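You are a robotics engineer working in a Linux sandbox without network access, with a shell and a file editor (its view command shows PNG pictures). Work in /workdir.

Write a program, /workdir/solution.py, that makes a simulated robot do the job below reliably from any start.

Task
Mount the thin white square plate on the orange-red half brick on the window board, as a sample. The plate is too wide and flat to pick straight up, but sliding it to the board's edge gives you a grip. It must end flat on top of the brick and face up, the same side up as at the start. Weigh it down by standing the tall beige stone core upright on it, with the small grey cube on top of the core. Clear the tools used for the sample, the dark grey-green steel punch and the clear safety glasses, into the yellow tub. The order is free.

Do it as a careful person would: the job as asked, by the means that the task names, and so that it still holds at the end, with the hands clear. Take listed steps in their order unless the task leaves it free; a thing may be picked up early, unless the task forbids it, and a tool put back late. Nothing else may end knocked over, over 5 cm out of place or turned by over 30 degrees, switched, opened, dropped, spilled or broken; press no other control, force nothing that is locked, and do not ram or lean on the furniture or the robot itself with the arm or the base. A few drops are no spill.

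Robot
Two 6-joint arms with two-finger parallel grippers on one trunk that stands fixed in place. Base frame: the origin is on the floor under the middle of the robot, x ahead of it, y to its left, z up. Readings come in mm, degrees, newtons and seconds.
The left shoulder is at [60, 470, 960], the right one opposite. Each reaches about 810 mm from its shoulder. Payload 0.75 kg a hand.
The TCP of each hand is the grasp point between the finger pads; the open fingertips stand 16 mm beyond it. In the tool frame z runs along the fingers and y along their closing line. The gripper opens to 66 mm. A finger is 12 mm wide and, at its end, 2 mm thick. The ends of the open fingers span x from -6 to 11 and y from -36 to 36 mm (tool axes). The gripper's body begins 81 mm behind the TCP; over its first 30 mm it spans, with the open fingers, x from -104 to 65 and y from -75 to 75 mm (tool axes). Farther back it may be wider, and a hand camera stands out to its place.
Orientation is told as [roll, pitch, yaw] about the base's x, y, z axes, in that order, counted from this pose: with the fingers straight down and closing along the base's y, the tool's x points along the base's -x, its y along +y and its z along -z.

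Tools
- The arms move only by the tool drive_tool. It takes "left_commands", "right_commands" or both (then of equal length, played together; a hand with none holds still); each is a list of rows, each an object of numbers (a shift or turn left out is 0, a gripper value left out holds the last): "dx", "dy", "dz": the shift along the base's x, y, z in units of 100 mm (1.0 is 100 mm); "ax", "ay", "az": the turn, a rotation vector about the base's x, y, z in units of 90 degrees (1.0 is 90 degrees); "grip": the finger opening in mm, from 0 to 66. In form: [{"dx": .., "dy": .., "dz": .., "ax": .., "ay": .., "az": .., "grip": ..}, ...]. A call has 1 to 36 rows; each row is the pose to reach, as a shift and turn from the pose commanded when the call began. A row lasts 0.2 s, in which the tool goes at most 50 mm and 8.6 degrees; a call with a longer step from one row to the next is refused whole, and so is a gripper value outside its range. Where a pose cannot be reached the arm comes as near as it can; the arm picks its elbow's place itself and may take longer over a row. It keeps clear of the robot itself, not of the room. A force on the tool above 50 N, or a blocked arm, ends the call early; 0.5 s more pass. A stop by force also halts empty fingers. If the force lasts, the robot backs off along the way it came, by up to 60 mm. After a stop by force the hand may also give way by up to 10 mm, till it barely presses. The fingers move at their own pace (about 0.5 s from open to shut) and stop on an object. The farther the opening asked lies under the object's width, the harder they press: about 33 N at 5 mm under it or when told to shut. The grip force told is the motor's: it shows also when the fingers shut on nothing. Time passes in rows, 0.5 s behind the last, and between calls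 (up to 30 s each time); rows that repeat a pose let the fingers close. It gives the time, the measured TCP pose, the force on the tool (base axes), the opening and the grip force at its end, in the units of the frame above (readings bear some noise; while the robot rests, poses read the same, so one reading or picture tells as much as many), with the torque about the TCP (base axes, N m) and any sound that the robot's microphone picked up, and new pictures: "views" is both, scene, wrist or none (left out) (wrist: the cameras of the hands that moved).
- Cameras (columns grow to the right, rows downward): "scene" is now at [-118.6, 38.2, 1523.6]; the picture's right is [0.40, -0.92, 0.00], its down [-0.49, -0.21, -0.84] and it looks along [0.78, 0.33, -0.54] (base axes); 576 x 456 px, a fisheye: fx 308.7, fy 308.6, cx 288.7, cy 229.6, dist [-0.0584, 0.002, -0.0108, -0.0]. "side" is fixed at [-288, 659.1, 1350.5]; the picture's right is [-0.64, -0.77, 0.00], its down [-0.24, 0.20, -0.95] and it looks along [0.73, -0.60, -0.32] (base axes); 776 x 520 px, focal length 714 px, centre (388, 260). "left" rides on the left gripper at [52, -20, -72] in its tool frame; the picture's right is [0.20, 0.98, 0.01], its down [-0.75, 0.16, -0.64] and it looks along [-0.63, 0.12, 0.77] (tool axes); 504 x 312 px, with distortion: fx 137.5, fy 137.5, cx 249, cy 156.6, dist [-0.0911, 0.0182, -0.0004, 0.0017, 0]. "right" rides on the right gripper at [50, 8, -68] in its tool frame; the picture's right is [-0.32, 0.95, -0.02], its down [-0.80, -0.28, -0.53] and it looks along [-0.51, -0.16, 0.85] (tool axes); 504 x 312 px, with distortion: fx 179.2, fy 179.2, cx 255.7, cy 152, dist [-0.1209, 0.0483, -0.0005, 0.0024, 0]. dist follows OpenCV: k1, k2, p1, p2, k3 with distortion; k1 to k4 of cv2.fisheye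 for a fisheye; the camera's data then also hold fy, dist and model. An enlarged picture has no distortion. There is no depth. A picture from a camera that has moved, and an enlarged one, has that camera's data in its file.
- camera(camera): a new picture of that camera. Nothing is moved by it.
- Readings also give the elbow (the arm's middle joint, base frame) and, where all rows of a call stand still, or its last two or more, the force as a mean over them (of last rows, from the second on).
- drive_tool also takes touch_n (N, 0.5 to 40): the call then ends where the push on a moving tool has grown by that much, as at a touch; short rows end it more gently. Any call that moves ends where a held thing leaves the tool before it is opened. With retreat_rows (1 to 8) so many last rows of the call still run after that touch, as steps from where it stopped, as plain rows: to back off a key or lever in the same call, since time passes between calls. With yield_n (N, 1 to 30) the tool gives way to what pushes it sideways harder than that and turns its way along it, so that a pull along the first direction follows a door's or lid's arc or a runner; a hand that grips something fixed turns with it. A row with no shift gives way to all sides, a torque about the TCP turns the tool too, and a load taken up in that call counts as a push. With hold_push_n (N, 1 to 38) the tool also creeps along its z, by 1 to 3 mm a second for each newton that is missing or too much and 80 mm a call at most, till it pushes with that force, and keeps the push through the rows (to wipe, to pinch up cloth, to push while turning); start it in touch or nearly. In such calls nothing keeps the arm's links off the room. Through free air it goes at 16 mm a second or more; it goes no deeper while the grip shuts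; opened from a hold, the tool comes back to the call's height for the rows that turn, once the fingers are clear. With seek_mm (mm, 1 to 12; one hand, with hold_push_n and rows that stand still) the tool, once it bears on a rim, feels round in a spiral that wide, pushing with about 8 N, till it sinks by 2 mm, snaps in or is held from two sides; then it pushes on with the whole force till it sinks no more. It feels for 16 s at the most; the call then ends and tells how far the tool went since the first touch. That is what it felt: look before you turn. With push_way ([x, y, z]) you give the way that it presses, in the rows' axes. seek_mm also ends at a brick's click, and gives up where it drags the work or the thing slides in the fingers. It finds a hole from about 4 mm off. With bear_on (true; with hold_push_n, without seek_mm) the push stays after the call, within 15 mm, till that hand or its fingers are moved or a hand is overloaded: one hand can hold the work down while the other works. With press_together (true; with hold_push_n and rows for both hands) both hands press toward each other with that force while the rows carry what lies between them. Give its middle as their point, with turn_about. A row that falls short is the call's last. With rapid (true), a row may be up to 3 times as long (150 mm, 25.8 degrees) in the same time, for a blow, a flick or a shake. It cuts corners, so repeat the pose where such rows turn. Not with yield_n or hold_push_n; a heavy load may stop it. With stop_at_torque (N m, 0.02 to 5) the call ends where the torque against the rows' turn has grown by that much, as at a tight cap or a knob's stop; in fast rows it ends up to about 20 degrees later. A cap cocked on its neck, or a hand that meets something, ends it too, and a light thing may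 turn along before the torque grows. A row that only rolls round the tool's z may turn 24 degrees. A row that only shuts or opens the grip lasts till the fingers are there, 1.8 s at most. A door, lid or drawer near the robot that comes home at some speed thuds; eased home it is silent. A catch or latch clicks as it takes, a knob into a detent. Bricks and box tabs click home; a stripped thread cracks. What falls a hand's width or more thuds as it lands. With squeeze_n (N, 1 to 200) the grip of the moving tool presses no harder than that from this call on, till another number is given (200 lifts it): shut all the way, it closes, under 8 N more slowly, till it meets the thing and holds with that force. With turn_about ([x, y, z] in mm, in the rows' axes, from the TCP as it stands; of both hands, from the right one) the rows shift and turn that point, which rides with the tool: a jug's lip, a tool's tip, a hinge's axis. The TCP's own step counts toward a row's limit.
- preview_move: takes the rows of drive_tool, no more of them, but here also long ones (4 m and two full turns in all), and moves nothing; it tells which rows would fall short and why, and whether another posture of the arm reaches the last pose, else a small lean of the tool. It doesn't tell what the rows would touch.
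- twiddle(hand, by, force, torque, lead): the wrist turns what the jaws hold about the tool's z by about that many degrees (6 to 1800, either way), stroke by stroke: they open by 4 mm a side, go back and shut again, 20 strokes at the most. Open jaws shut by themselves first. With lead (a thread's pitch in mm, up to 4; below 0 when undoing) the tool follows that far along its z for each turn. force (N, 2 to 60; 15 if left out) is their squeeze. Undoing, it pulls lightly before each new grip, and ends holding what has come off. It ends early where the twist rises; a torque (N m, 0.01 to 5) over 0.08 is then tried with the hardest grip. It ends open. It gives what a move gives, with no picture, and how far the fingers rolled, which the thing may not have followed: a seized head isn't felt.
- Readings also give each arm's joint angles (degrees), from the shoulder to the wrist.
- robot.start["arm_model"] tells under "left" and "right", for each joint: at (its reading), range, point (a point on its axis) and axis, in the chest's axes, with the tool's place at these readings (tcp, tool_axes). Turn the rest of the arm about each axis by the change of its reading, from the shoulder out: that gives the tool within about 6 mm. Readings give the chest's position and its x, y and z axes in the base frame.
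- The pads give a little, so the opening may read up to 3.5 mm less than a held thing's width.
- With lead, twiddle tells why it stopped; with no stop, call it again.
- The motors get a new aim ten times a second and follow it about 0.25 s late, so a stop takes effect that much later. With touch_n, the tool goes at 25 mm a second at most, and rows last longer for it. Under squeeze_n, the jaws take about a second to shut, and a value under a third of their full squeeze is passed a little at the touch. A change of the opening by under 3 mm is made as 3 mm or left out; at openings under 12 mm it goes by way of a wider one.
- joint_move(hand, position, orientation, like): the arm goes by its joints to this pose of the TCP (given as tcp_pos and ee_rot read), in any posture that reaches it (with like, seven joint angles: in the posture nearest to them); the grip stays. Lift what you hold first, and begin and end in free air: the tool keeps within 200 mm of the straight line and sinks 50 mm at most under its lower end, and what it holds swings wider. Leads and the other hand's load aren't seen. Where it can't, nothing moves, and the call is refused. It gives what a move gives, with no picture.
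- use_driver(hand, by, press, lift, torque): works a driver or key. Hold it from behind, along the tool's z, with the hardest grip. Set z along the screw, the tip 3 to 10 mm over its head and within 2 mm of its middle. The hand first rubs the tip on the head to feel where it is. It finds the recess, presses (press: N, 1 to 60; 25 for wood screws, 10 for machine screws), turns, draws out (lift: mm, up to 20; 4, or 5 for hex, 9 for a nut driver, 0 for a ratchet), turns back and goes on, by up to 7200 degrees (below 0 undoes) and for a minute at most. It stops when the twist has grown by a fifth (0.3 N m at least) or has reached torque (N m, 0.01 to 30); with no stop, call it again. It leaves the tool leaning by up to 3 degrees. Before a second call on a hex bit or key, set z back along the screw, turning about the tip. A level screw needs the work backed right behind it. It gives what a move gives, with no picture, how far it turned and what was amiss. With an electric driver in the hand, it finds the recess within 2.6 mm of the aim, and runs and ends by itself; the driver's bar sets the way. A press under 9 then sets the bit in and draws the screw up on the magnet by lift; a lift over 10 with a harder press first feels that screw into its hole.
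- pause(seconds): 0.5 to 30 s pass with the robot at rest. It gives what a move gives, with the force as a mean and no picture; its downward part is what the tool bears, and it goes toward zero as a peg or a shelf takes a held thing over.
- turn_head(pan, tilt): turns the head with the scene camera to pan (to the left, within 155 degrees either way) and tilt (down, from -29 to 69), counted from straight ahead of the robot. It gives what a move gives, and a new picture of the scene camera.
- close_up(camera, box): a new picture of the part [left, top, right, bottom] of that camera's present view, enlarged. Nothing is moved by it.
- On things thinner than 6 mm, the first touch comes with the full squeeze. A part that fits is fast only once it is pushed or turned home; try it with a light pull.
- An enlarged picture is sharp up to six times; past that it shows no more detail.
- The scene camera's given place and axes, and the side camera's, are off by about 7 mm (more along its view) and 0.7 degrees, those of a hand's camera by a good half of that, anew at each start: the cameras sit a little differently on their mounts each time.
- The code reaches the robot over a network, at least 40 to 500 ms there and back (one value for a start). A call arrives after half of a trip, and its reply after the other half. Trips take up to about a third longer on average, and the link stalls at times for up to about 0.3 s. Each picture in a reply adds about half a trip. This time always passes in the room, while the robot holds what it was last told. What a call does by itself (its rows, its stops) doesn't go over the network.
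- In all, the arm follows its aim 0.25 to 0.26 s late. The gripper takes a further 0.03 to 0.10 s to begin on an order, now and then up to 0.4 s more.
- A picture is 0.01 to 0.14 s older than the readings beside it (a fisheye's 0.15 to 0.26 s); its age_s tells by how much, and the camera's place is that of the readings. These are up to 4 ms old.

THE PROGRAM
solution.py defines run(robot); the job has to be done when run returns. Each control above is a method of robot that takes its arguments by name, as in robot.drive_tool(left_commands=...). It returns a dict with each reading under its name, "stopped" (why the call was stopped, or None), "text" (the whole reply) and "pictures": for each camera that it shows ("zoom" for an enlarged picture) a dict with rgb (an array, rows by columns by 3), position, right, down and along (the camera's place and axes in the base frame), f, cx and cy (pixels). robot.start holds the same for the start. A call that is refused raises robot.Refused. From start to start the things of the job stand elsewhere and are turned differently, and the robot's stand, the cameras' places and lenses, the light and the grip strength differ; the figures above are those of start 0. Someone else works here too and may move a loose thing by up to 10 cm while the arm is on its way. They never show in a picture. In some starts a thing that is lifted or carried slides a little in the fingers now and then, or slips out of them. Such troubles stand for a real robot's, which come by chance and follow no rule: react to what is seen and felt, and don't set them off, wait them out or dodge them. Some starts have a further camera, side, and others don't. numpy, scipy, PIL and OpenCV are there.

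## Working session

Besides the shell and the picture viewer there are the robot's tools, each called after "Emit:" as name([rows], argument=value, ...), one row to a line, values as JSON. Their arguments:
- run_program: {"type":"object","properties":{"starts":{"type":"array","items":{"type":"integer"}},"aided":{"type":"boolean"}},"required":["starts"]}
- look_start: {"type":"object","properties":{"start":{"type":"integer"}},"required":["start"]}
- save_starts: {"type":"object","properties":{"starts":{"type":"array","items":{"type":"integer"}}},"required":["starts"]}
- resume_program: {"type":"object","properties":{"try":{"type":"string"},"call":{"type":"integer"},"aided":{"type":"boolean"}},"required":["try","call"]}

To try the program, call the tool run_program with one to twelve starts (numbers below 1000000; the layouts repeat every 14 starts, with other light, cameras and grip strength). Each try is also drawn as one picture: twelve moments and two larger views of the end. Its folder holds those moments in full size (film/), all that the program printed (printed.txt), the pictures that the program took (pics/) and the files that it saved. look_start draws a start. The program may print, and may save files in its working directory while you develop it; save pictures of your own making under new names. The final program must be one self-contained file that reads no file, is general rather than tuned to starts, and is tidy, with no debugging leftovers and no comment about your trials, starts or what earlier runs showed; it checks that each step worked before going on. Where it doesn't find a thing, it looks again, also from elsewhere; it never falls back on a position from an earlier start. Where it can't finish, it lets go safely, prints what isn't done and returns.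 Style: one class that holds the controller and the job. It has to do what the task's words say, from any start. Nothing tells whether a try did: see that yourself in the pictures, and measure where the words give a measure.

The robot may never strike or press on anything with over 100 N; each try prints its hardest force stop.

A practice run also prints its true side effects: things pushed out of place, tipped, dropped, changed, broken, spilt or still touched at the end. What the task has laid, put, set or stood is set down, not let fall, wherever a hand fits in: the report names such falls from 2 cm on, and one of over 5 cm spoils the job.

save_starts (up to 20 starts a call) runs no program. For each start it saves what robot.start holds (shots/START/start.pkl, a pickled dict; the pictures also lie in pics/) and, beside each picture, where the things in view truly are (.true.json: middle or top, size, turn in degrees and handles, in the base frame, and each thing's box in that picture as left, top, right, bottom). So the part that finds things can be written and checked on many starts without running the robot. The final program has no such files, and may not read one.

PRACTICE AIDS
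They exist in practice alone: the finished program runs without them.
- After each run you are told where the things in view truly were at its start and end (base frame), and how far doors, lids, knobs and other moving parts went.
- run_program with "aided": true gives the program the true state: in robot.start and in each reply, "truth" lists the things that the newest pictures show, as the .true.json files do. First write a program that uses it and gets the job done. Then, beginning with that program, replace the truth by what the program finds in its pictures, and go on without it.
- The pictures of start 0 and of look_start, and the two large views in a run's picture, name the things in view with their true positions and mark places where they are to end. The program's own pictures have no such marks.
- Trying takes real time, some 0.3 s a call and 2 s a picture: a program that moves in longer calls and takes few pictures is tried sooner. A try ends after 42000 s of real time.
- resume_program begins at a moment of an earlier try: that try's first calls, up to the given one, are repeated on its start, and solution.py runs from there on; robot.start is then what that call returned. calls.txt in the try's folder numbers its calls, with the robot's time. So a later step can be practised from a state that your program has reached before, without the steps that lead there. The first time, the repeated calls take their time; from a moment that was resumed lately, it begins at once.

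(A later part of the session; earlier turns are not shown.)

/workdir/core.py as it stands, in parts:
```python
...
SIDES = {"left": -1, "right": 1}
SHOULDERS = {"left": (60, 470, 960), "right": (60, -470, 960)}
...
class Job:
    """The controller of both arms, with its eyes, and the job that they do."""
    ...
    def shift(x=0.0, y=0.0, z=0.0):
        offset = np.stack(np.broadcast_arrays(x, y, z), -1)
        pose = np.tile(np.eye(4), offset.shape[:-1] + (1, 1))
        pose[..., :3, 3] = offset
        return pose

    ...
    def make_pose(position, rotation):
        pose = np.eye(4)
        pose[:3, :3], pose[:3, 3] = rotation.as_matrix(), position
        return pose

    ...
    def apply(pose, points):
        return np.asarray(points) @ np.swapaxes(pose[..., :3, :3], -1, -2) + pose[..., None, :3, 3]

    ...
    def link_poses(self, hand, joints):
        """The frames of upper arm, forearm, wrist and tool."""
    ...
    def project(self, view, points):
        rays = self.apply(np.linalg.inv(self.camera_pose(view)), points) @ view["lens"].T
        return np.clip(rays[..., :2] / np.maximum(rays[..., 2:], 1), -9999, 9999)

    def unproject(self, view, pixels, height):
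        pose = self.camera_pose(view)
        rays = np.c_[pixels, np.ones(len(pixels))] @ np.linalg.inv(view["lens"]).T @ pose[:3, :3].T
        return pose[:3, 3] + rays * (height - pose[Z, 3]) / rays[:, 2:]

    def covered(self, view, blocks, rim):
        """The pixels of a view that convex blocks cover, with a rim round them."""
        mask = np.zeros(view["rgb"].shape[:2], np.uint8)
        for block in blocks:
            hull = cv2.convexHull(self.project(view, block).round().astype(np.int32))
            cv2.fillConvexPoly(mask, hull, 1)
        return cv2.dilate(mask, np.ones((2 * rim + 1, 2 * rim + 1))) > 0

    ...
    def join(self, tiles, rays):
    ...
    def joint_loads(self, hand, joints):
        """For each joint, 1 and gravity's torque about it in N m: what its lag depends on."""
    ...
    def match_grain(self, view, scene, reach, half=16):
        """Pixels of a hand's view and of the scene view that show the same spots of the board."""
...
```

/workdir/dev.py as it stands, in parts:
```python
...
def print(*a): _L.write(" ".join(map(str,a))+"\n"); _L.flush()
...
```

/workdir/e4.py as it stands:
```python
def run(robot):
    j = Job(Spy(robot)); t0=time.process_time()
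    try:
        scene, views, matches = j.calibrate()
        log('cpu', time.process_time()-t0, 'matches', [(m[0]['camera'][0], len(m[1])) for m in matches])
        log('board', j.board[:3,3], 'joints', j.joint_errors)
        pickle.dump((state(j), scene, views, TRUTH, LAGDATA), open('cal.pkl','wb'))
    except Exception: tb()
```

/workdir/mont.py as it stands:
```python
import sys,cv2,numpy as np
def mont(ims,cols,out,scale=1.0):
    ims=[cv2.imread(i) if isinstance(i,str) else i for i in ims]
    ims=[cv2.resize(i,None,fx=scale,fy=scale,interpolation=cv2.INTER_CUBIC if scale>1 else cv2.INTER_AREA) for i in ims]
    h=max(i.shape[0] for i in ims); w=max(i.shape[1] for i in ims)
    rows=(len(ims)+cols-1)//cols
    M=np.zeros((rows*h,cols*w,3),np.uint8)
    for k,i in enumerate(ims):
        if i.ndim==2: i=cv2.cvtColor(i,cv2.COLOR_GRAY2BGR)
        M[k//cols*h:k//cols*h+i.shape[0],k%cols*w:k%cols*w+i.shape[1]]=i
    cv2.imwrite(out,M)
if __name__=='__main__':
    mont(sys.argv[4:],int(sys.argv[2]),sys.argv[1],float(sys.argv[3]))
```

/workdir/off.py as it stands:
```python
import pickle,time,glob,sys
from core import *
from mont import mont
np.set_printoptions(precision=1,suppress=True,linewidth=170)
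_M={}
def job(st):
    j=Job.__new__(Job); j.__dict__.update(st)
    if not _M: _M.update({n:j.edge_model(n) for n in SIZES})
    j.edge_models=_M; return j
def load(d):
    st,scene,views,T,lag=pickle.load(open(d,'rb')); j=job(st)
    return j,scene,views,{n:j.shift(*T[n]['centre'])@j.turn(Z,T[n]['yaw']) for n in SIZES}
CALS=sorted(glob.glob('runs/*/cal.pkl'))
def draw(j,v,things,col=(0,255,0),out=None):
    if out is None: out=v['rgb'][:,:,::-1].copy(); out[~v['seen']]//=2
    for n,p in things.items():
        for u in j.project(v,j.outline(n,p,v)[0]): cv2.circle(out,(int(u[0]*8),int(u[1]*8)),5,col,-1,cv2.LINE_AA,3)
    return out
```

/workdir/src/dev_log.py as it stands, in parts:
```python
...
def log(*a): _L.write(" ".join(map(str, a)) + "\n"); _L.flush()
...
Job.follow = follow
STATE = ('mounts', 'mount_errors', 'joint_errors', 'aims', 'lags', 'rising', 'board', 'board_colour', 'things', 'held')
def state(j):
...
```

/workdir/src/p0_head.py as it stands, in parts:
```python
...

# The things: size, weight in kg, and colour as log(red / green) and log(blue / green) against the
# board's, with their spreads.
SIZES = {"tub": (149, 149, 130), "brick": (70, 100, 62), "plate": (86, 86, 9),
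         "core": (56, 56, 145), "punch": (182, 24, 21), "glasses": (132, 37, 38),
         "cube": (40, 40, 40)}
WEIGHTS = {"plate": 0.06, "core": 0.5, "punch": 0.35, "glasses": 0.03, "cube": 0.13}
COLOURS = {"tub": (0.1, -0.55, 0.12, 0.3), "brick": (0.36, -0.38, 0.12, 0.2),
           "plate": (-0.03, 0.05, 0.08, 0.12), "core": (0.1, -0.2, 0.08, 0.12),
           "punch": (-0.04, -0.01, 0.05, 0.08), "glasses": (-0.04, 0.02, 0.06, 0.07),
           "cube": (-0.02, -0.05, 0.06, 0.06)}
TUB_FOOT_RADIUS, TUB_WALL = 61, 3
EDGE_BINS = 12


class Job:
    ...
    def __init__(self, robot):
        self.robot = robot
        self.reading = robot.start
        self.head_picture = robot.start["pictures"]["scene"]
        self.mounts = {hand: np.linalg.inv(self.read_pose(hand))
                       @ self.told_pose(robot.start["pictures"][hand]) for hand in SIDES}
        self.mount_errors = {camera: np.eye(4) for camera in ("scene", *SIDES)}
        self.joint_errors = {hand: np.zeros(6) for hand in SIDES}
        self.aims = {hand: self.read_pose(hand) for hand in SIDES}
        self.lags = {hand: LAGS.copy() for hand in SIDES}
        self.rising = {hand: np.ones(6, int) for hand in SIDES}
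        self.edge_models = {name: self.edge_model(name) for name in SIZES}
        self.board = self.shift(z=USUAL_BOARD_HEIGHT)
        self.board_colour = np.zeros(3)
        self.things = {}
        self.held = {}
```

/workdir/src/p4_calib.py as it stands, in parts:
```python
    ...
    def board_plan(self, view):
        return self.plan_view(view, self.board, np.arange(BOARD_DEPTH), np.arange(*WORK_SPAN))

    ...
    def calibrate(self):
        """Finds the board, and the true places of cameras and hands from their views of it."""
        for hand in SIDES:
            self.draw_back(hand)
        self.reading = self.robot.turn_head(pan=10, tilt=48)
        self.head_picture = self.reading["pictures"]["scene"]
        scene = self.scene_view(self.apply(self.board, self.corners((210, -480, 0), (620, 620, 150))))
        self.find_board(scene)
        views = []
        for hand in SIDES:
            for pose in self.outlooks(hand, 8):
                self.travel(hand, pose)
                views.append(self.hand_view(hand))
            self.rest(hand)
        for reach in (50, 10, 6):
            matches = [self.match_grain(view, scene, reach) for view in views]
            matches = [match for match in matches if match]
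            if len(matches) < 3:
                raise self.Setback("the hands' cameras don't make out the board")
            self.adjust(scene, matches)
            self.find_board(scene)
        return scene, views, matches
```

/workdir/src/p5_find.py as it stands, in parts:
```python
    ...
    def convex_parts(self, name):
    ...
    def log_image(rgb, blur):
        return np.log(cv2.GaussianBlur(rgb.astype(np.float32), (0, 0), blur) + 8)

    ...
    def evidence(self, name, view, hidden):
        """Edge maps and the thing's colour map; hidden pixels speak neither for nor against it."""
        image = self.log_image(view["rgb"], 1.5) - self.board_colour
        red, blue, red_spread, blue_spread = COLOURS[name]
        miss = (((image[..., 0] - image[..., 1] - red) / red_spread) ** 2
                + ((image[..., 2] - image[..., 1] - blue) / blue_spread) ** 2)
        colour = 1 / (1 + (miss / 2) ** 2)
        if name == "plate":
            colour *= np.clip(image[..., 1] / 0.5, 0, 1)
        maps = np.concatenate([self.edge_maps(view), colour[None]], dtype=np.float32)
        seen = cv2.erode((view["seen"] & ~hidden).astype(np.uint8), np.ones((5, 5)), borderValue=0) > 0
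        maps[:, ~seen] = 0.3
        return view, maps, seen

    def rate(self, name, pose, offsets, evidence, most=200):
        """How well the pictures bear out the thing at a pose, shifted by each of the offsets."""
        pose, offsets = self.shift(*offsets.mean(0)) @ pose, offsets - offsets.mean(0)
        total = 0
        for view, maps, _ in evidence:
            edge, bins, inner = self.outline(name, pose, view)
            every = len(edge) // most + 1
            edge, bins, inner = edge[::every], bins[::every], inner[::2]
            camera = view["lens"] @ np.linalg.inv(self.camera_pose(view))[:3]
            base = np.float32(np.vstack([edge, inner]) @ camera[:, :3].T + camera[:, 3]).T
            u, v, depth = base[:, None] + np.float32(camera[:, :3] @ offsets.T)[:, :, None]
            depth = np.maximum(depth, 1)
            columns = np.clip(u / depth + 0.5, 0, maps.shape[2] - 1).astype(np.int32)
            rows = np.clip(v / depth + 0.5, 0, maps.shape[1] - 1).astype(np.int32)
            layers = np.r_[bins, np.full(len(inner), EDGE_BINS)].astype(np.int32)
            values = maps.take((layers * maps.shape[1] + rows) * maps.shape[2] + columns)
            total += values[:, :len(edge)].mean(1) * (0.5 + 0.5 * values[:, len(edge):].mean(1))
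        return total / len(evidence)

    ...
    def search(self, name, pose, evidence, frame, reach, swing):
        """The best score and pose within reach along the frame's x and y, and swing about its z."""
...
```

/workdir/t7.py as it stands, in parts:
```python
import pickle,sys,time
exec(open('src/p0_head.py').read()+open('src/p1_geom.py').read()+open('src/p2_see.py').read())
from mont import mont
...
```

```bash
cd /workdir && python - <<'EOF'
s=open('src/p0_head.py').read()
a=s.index('COLOURS ='); b=s.index('TUB_FOOT_RADIUS,')
s=s[:a]+'''COLOURS = {"tub": ((0.15, -0.66, 0.05), (0.08, 0.25, 0.6)),
           "brick": ((0.35, -0.33, 0.05), (0.1, 0.15, 0.45)),
           "plate": ((-0.03, 0.08, 0.75), (0.08, 0.1, 0.35)),
           "core": ((0.08, -0.15, 0.15), (0.06, 0.08, 0.45)),
           "punch": ((-0.09, 0.04, -0.2), (0.05, 0.07, 0.35)),
           "glasses": ((-0.06, 0.1, 0.3), (0.05, 0.08, 0.5)),
           "cube": ((-0.03, 0.02, -0.05), (0.05, 0.07, 0.4))}
'''+s[b:]
s=s.replace("""size, weight in kg, and colour as log(red / green) and log(blue / green) against the
# board's, with their spreads.""","""size, weight in kg, and colour with its spread. A colour is log(red / green),
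# log(blue / green) and log(green), each less the board's.""")
s=s.replace("EDGE_BINS = 12","EDGE_BINS = 12\nUNSEEN = 0.2")
s=s.replace("self.board_colour = np.zeros(3)","self.board_colours = {}")
open('src/p0_head.py','w').write(s)
s=open('src/p5_find.py').read()
a=s.index("        image = self.log_image(view[\"rgb\"], 1.5) - self.board_colour"); b=s.index("        maps = np.concatenate([self.edge_maps")
s=s[:a]+'''        image = self.log_image(view["rgb"], 1.5) - self.board_colours[view["camera"]]
        usual, spread = np.float32(COLOURS[name])
        tones = cv2.transform(image, np.array([(1, -1, 0), (0, -1, 1), (0, 1, 0)]))
        colour = 1 / (1 + (((tones - usual) / spread) ** 2).mean(2) ** 2)
'''+s[b:]
s=s.replace("maps[:, ~seen] = 0.3","maps[:-1, ~seen], maps[-1, ~seen] = UNSEEN, 0.5")
s=s.replace("(0.5 + 0.5 * values[:, len(edge):].mean(1))","(0.3 + 0.7 * values[:, len(edge):].mean(1))")
open('src/p5_find.py','w').write(s)
s=open('src/p4_calib.py').read()
s=s.replace('''        return scene, views, matches
''','''        for camera in {"scene"} | {view["camera"] for view in views}:
            plans = [self.board_plan(view) for view in views + [scene] if view["camera"] == camera]
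            self.board_colours[camera] = np.median(
                np.vstack([self.log_image(plan, 1)[seen] for plan, seen in plans]), 0)
        return scene, views, matches
''')
open('src/p4_calib.py','w').write(s)
s=open('off.py').read()
s=s.replace("j=job(st)\n","""j=job(st); j.board_colours={}
    for camera in ('scene','left','right'):
        plans = [j.board_plan(view) for view in views + [scene] if view["camera"] == camera]
        j.board_colours[camera] = np.median(np.vstack([j.log_image(plan, 1)[seen] for plan, seen in plans]), 0)
""")
open('off.py','w').write(s)
EOF
sed -i "s/'board_colour'/'board_colours'/" src/dev_log.py; ./build.sh e4.py
cat > t10.py <<'EOF'
from off import *
SW={'tub':0,'core':0,'brick':90,'plate':45,'cube':45,'punch':180,'glasses':180}
ims=[]
for c in CALS:
    j,v,views,T=load(c); hidden=np.zeros_like(v['seen']); F={}; S={}; t0=time.time()
    def find(n): return j.search(n,j.board@j.shift(125,460,SIZES[n][2]/2),[j.evidence(n,v,hidden)],j.board,(120,370),SW[n])
    for n in SIZES:
        S[n],F[n]=find(n); hidden|=j.covered(v,[j.apply(F[n],np.vstack(j.convex_parts(n)))],1)
    t1=time.time()-t0; N={n:find(n) for n in SIZES}
    print(c[9:-8].ljust(8),' '.join('%s %.2f/%.2f e%.0f%s'%(n[:3],S[n],N[n][0],np.linalg.norm((F[n]-T[n])[:2,3]),'!' if SW[n]==180 and F[n][:3,0]@T[n][:3,0]<0 else '') for n in SIZES),'%.0fs'%t1)
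    ims.append(draw(j,v,{n:N[n][1] for n in ('punch','glasses','cube')},(0,0,255),draw(j,v,F))[130:650,250:1650])
mont(ims[:8],2,'v/a.png',0.7)
EOF
python t10.py
```

```text
start0   tub 0.57/0.13 e3 bri 0.66/0.23 e3 pla 0.71/0.26 e4 cor 0.63/0.15 e4 pun 0.45/0.25 e4 gla 0.55/0.31 e2 cub 0.39/0.27 e5 8s
start3   tub 0.60/0.14 e7 bri 0.63/0.20 e4 pla 0.59/0.27 e7 cor 0.54/0.19 e7 pun 0.37/0.18 e10 gla 0.51/0.27 e6 cub 0.46/0.17 e6 7s
start14  tub 0.59/0.16 e3 bri 0.61/0.23 e3 pla 0.70/0.27 e2 cor 0.58/0.22 e2 pun 0.47/0.25 e3 gla 0.58/0.29 e2 cub 0.40/0.31 e5 7s
start15  tub 0.62/0.13 e14 bri 0.53/0.24 e10 pla 0.67/0.24 e9 cor 0.53/0.16 e7 pun 0.42/0.27 e38! gla 0.50/0.24 e13 cub 0.47/0.19 e10 7s
start16  tub 0.69/0.15 e6 bri 0.65/0.23 e5 pla 0.57/0.24 e3 cor 0.53/0.17 e2 pun 0.38/0.26 e3 gla 0.62/0.30 e4 cub 0.49/0.19 e6 8s
start18  tub 0.65/0.20 e0 bri 0.69/0.22 e4 pla 0.74/0.22 e3 cor 0.57/0.15 e5 pun 0.48/0.27 e3 gla 0.57/0.28 e3 cub 0.44/0.26 e3 8s
start19  tub 0.61/0.16 e6 bri 0.65/0.20 e3 pla 0.71/0.25 e3 cor 0.50/0.20 e4 pun 0.47/0.23 e5 gla 0.66/0.28 e4 cub 0.51/0.19 e6 8s
start5   tub 0.63/0.18 e6 bri 0.67/0.19 e2 pla 0.68/0.26 e4 cor 0.46/0.26 e4 pun 0.47/0.28 e5 gla 0.54/0.28 e4 cub 0.47/0.23 e6 8s
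start21  tub 0.54/0.15 e5 bri 0.69/0.24 e3 pla 0.53/0.24 e2 cor 0.53/0.16 e5 pun 0.38/0.20 e8 gla 0.52/0.31 e4 cub 0.40/0.17 e6 8s
start25  tub 0.66/0.15 e12 bri 0.68/0.22 e8 pla 0.70/0.25 e10 cor 0.51/0.17 e10 pun 0.40/0.22 e10 gla 0.63/0.32 e7 cub 0.42/0.17 e11 8s
start20  tub 0.70/0.15 e4 bri 0.58/0.21 e2 pla 0.72/0.28 e2 cor 0.55/0.15 e2 pun 0.40/0.25 e4 gla 0.65/0.32 e3 cub 0.41/0.21 e2 8s
start22  tub 0.60/0.15 e4 bri 0.69/0.25 e4 pla 0.52/0.28 e5 cor 0.46/0.19 e2 pun 0.42/0.26 e4 gla 0.58/0.32 e4 cub 0.50/0.18 e4 8s
start26  tub 0.60/0.17 e4 bri 0.64/0.22 e3 pla 0.74/0.26 e3 cor 0.49/0.15 e2 pun 0.44/0.27 e1 gla 0.59/0.28 e2 cub 0.42/0.22 e2 8s
```

```bash
cd /workdir && cat > t11.py <<'EOF'
from off import *
out=[]
for c in CALS[2:]:
    j,v,views,T=load(c); hidden=np.zeros_like(v['seen'])
    M=[m for m in (j.match_grain(w,v,6) for w in views) if m]
    F={n:j.search(n,j.shift(0,0,j.board[2,3]+SIZES[n][2]/2-T[n][2,3])@T[n],[j.evidence(n,v,hidden)],j.board,(20,20),4)[1] for n in ('plate','brick','cube','glasses','punch','core')}
    R=[j.project(w,j.unproject(v,sp,j.board[2,3]))-px for w,px,sp in M]
    print(c[9:-8],'rms',np.array([np.sqrt((r**2).mean()) for r in R]),'\n    ',*[(F[n]-T[n])[:2,3] for n in F], j.mount_errors['scene'][:3,3])
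    strip=lambda w:{k:x for k,x in w.items() if k not in('rgb','seen','edges')}
    out.append((c,strip(v),[(strip(w),a,b) for w,a,b in M],{n:(j.project(v,[F[n][:3,3]])[0],T[n][:3,3]) for n in F}))
pickle.dump(out,open('v/matches.pkl','wb'))
EOF
python t11.py
```

```text
start14 rms [0.2 0.2 0.2 0.3 0.2 0.3 0.2 0.2 0.3 0.2 0.2 0.3 0.2 0.2 0.3 0.3] 
     [-0.9 -2.3] [ 1.5 -0.6] [ 3.4 -3.1] [ 2.2 -0.8] [ 2.1 -2.3] [-0.3 -1.1] [-8.9 -2.1 -2.3]
start15 rms [0.4 0.3 0.4 0.4 0.5 0.5 0.4 0.4 0.4 0.3 0.4 0.4 0.3 0.5 0.5 0.4] 
     [ 6.1 -7.1] [ 8.1 -6.1] [ 5.4 -8.7] [ 9.3 -8.3] [ 6.2 -9.4] [ 3.9 -7.3] [-3.9 -2.8  5.5]
start16 rms [0.3 0.2 0.3 0.3 0.2 0.3 0.3 0.3 0.3 0.3 0.2 0.2 0.2 0.3 0.3 0.2] 
     [ 2.  -2.3] [ 4.5 -1. ] [ 2.3 -2. ] [ 3.6 -1.3] [-0.2 -2.2] [ 2.9 -1. ] [-1.7 -1.1 -5.8]
start18 rms [0.3 0.3 0.2 0.3 0.2 0.3 0.2 0.2 0.4 0.3 0.3 0.4 0.3 0.3 0.3 0.3] 
     [-2.2 -1.7] [-3.7 -1.1] [-4.1 -2.1] [-1.9 -1.4] [-2.1 -1.9] [-4.4 -1.7] [0.3 2.6 7.4]
start19 rms [0.2 0.2 0.2 0.3 0.3 0.2 0.2 0.2 0.2 0.4 0.3 0.3 0.4 0.3 0.3 0.4] 
     [ 2.  -4.4] [ 0.5 -3.2] [ 3.2 -4.6] [ 1.9 -3.3] [ 2.2 -5. ] [-2.5 -3.4] [ 1.   8.  -4.8]
start5 rms [0.5 0.3 0.3 0.3 0.2 0.3 0.2 0.2 0.3 0.3 0.3 0.2 0.3 0.4 0.5 0.2] 
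     [ 1.2 -2.3] [ 0.7 -2.1] [ 3.4 -4.6] [ 1.9 -3.4] [ 2.4 -3.9] [-2.3 -2.9] [ 0.4  3.9 -0.3]
start21 rms [0.3 0.3 0.4 0.3 0.3 0.5 0.4 0.3 0.5 0.6 0.4 0.4 0.3 0.5 0.4 0.4] 
     [-1.5  1.3] [1.8 2.8] [-4.7  3. ] [-1.8  2.4] [-7.7  0.4] [3.1 4.2] [ 1. -3. -7.]
start25 rms [0.3 0.4 0.3 0.4 0.5 0.3 0.3 0.4 0.3 0.5 0.3 0.3 0.3 0.5 0.4 0.3] 
     [ 4.5 -8.4] [ 3.7 -7.5] [ 6.6 -8.6] [ 6.  -6.8] [ 5.8 -8.2] [ 5.4 -9.7] [ 3.8 -5.7 -1.4]
start20 rms [0.3 0.2 0.3 0.3 0.2 0.3 0.2 0.2 0.3 0.3 0.3 0.3 0.3 0.3 0.4 0.3] 
     [ 0.8 -1.7] [ 2.3 -1.3] [ 1.9 -1. ] [ 1.8 -1.7] [ 2.6 -3. ] [ 0.5 -1.8] [ 2.4 -6.8 -4.1]
start22 rms [0.2 0.3 0.2 0.2 0.2 0.3 0.3 0.2 0.3 0.4 0.3 0.4 0.2 0.3 0.4 0.4] 
     [4.4 0.6] [3.3 0.6] [4.1 1. ] [3.3 1.8] [3.4 0.8] [4.4 1. ] [ 3.8  1.6 12.2]
start26 rms [0.4 0.3 0.3 0.3 0.3 0.2 0.6 0.4 0.2 0.2 0.2 0.3 0.4 0.4 0.3 0.3] 
     [-1.6  2.9] [0.7 3.3] [-2.5  2.2] [-0.4  2.8] [-0.4  0.3] [1.9 2. ] [-7.8 -9.9 20.7]
```

```bash
cd /workdir && cat > t12.py <<'EOF'
from off import *
import core
D=pickle.load(open('v/matches.pkl','rb'))
def small(v): return Job.make_pose(v[:3],Rotation.from_rotvec(v[3:]/10,degrees=True))
def fit(c,scene,M,O,sag=0,bl=0,base=0,gain=0,link=0,harm=0,truth=0,show=False):
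    j=job(pickle.load(open(c,'rb'))[0])
    tau=[j.joint_loads(w['camera'],w['joints'])[:,1] for w,_,_ in M]
    def res(x):
        z=865+15*x[0]; j.mount_errors['scene']=small(7*x[1:7]); P=dict(zip(SIDES,x[7:].reshape(2,-1))); o=[]
        for h in SIDES:
            p=P[h]; k=[i for i,m in enumerate(M) if m[0]['camera']==h]; q=np.array([M[i][0]['joints'] for i in k]); t=np.array([tau[i] for i in k])
            qq=q+2*p[:6]+sag*p[12:18]*t+bl*p[18:24]*np.tanh(t/0.05)+gain*p[30:36]*(q-[50,10,80,0,80,0])/57+harm*(p[42:48]*np.sin(np.radians(q))+p[48:54]*np.cos(np.radians(q)))
            L=j.link_poses(h,qq); T=L[3].copy()
            T[:,:3,3]+=L[0][:,:3,:3]@(link*p[36:39])+L[1][:,:3,:3]@(link*p[39:42])
            S=j.shift(*SHOULDERS[h]); C=np.linalg.inv(S@small(base*p[24:30])@np.linalg.inv(S)@T@j.mounts[h]@small(4*p[6:12]))
            for i,Ci in zip(k,C):
                w,px,sp=M[i]; r=j.apply(Ci,j.unproject(scene,sp,z))@w['lens'].T; o.append(r[:,:2]/r[:,2:]-px)
        E=np.array([j.unproject(scene,[px],z+SIZES[n][2]/2)[0]-t for n,(px,t) in O.items()])
        res.E=E; res.r=np.concatenate(o).ravel()
        return np.r_[res.r*2,x,truth*E.ravel()]
    s=least_squares(res,np.zeros(7+108),method='lm'); res(s.x)
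    if show:
        np.set_printoptions(precision=2)
        for p in s.x[7:].reshape(2,-1): print('   off',2*p[:6],'sag',sag*p[12:18],'bl',bl*p[18:24],'gain',gain*p[30:36])
        np.set_printoptions(precision=1)
    return '%.3f %s'%(np.sqrt((res.r**2).mean()),res.E.mean(0))
if __name__=='__main__':
  for d in [D[1],D[6],D[7],D[9]]:
    print(d[0][9:-8],*[f'| {k} '+fit(*d,**kw) for k,kw in dict(plain={},sag=dict(sag=.5),bl=dict(bl=.5),base=dict(base=5),gain=dict(gain=1),link=dict(link=3),harm=dict(harm=1)).items()],flush=True)
EOF
time python t12.py
```

```text
start15 | plain 0.402 [ 6.6 -7.8  0.5] | sag 0.365 [ 7.3 -8.1  1.7] | bl 0.387 [ 6.6 -7.5  2.5] | base 0.324 [ 3.6 -6.1 -0.6] | gain 0.354 [ 4.6 -8.7  3.8] | link 0.317 [ 2.  -8.8 -0. ] | harm 0.286 [ 4.3 -7.2  6.1]
start21 | plain 0.397 [-1.9  2.2 -4.5] | sag 0.326 [-2.9  1.1 -3.4] | bl 0.376 [-1.8  2.5 -4.3] | base 0.257 [-1.   1.5 -2.4] | gain 0.322 [-4.3  0.9 -2.4] | link 0.324 [-1.8  2.7 -4.5] | harm 0.278 [-4.7  0.9 -1.3]
start25 | plain 0.376 [ 5.1 -8.2  0.3] | sag 0.316 [ 6.5 -8.7 -3.3] | bl 0.359 [ 4.7 -8.5 -0.1] | base 0.292 [ 4.9 -6.8 -0. ] | gain 0.289 [ 9.6 -8.4 -4.9] | link 0.280 [10.2 -8.  -2.3] | harm 0.245 [ 7.8 -8.9 -3.6]
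start22 | plain 0.292 [3.7 0.9 3.3] | sag 0.246 [ 2.1 -0.5  3. ] | bl 0.275 [2.6 0.6 3.9] | base 0.241 [0.1 3.  3.5] | gain 0.225 [1.8 1.  4.1] | link 0.239 [1.  1.3 2.8] | harm 0.203 [2.2 1.2 2.5]
real	0m22.877s
user	0m22.813s
sys	0m0.212s
```

```bash
cd /workdir && cat > t13.py <<'EOF'
from t12 import *
for d in [D[1],D[6],D[7],D[9]]:
    print(d[0][9:-8],*[f'\n   {kw} '+fit(*d,**kw)+'   T: '+fit(*d,truth=3,**kw) for kw in [{},dict(base=5,link=3),dict(base=5,link=3,sag=.5),dict(link=3,sag=.5,harm=1),dict(base=5,link=3,sag=.5,harm=1,bl=.3)]],flush=True)
EOF
time python t13.py; python - <<'EOF'
import pickle,numpy as np
for s in (1,11,0):
    d=pickle.load(open(f'/workdir/shots/{s}/start.pkl','rb')); print(d['chest position'],d['chest axes'])
print(d['arm_model']['left'])
EOF
```

```text
start15 
   {} 0.402 [ 6.6 -7.8  0.5]   T: 0.615 [ 2.9 -3.1 -0.1] 
   {'base': 5, 'link': 3} 0.309 [ 3.  -6.8 -1.6]   T: 0.310 [ 0. -0. -0.] 
   {'base': 5, 'link': 3, 'sag': 0.5} 0.290 [ 5.2 -6.3 -2.4]   T: 0.291 [ 0. -0. -0.] 
   {'link': 3, 'sag': 0.5, 'harm': 1} 0.245 [-0.1 -7.9  1.6]   T: 0.272 [ 0.1 -0.1 -0. ] 
   {'base': 5, 'link': 3, 'sag': 0.5, 'harm': 1, 'bl': 0.3} 0.235 [ 2.6 -6.9 -1.8]   T: 0.237 [ 0. -0. -0.]
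start21 
   {} 0.397 [-1.9  2.2 -4.5]   T: 0.470 [-1.5  0.8 -1.8] 
   {'base': 5, 'link': 3} 0.250 [-3.   0.1 -0.7]   T: 0.253 [ 0. -0. -0.] 
   {'base': 5, 'link': 3, 'sag': 0.5} 0.232 [-3.4 -0.1 -0.3]   T: 0.235 [ 0. -0. -0.] 
   {'link': 3, 'sag': 0.5, 'harm': 1} 0.238 [-4.1  0.3  0.8]   T: 0.272 [-0.2 -0.3 -0. ] 
   {'base': 5, 'link': 3, 'sag': 0.5, 'harm': 1, 'bl': 0.3} 0.197 [-4.1 -0.1  0.6]   T: 0.201 [-0. -0. -0.]
start25 
   {} 0.376 [ 5.1 -8.2  0.3]   T: 0.572 [ 1.7 -3.2 -0.2] 
   {'base': 5, 'link': 3} 0.265 [ 6.5 -7.3 -2. ]   T: 0.265 [ 0. -0. -0.] 
   {'base': 5, 'link': 3, 'sag': 0.5} 0.251 [ 5.  -7.4 -0.8]   T: 0.252 [ 0. -0. -0.] 
   {'link': 3, 'sag': 0.5, 'harm': 1} 0.216 [ 7.8 -9.7 -0.1]   T: 0.258 [ 0.2 -0.2  0. ] 
   {'base': 5, 'link': 3, 'sag': 0.5, 'harm': 1, 'bl': 0.3} 0.209 [ 4.9 -8.6  1.4]   T: 0.210 [ 0. -0.  0.]
start22 
   {} 0.292 [3.7 0.9 3.3]   T: 0.365 [ 1.6 -0.1  1.4] 
   {'base': 5, 'link': 3} 0.218 [1.8 6.  0.1]   T: 0.218 [0. 0. 0.] 
   {'base': 5, 'link': 3, 'sag': 0.5} 0.213 [0.4 6.7 1.5]   T: 0.213 [0. 0. 0.] 
   {'link': 3, 'sag': 0.5, 'harm': 1} 0.194 [2.8 0.1 0.9]   T: 0.202 [0.2 0.1 0. ] 
   {'base': 5, 'link': 3, 'sag': 0.5, 'harm': 1, 'bl': 0.3} 0.187 [1.  2.1 3.5]   T: 0.187 [-0.  0.  0.]
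[0.1, 0.1, 960.1] [[1.0, 0.0, 0.0], [0.0, 1.0, 0.0], [0.0, 0.0, 1.0]]
[-0.3, -0.1, 959.8] [[1.0, 0.0, 0.0], [0.0, 1.0, 0.0], [0.0, 0.0, 1.0]]
[-0.0, -0.1, 960.0] [[1.0, 0.0, 0.0], [0.0, 1.0, 0.0], [0.0, 0.0, 1.0]]
{'at': [48.83, -1.48, 0.0, 68.7, 0.09, 113.46, 48.73], 'range': [[-175.0, 175.0], [-104.0, 70.0], [0.0, 0.0], [2.0, 178.0], [-175.0, 175.0], [-105.0, 126.0], [-175.0, 175.0]], 'point': [[60.0, 470.0, -48.1], [60.0, 470.0, 0.0], [60.0, 470.0, 0.0], [94.1, 431.0, 301.4], [215.5, 292.2, 378.9], [276.1, 222.8, 417.6], [275.2, 223.6, 312.9]], 'axis': [[0.0, 0.0, -1.0], [0.7528, 0.6582, 0.0], [0.0, 0.0, 0.0], [0.7528, 0.6582, 0.0], [-0.6069, 0.6941, -0.3873], [0.7532, 0.6578, -0.0014], [0.0088, -0.0079, 0.9999]], 'slides': [False, False, False, False, False, False, False], 'tcp': [274.5, 224.4, 217.9], 'tool_axes': [[-1.0, 0.0016, 0.008], [0.0017, 1.0, 0.0079], [-0.008, 0.0079, -0.9999]]}
real	0m34.243s
user	0m34.136s
sys	0m0.264s
```

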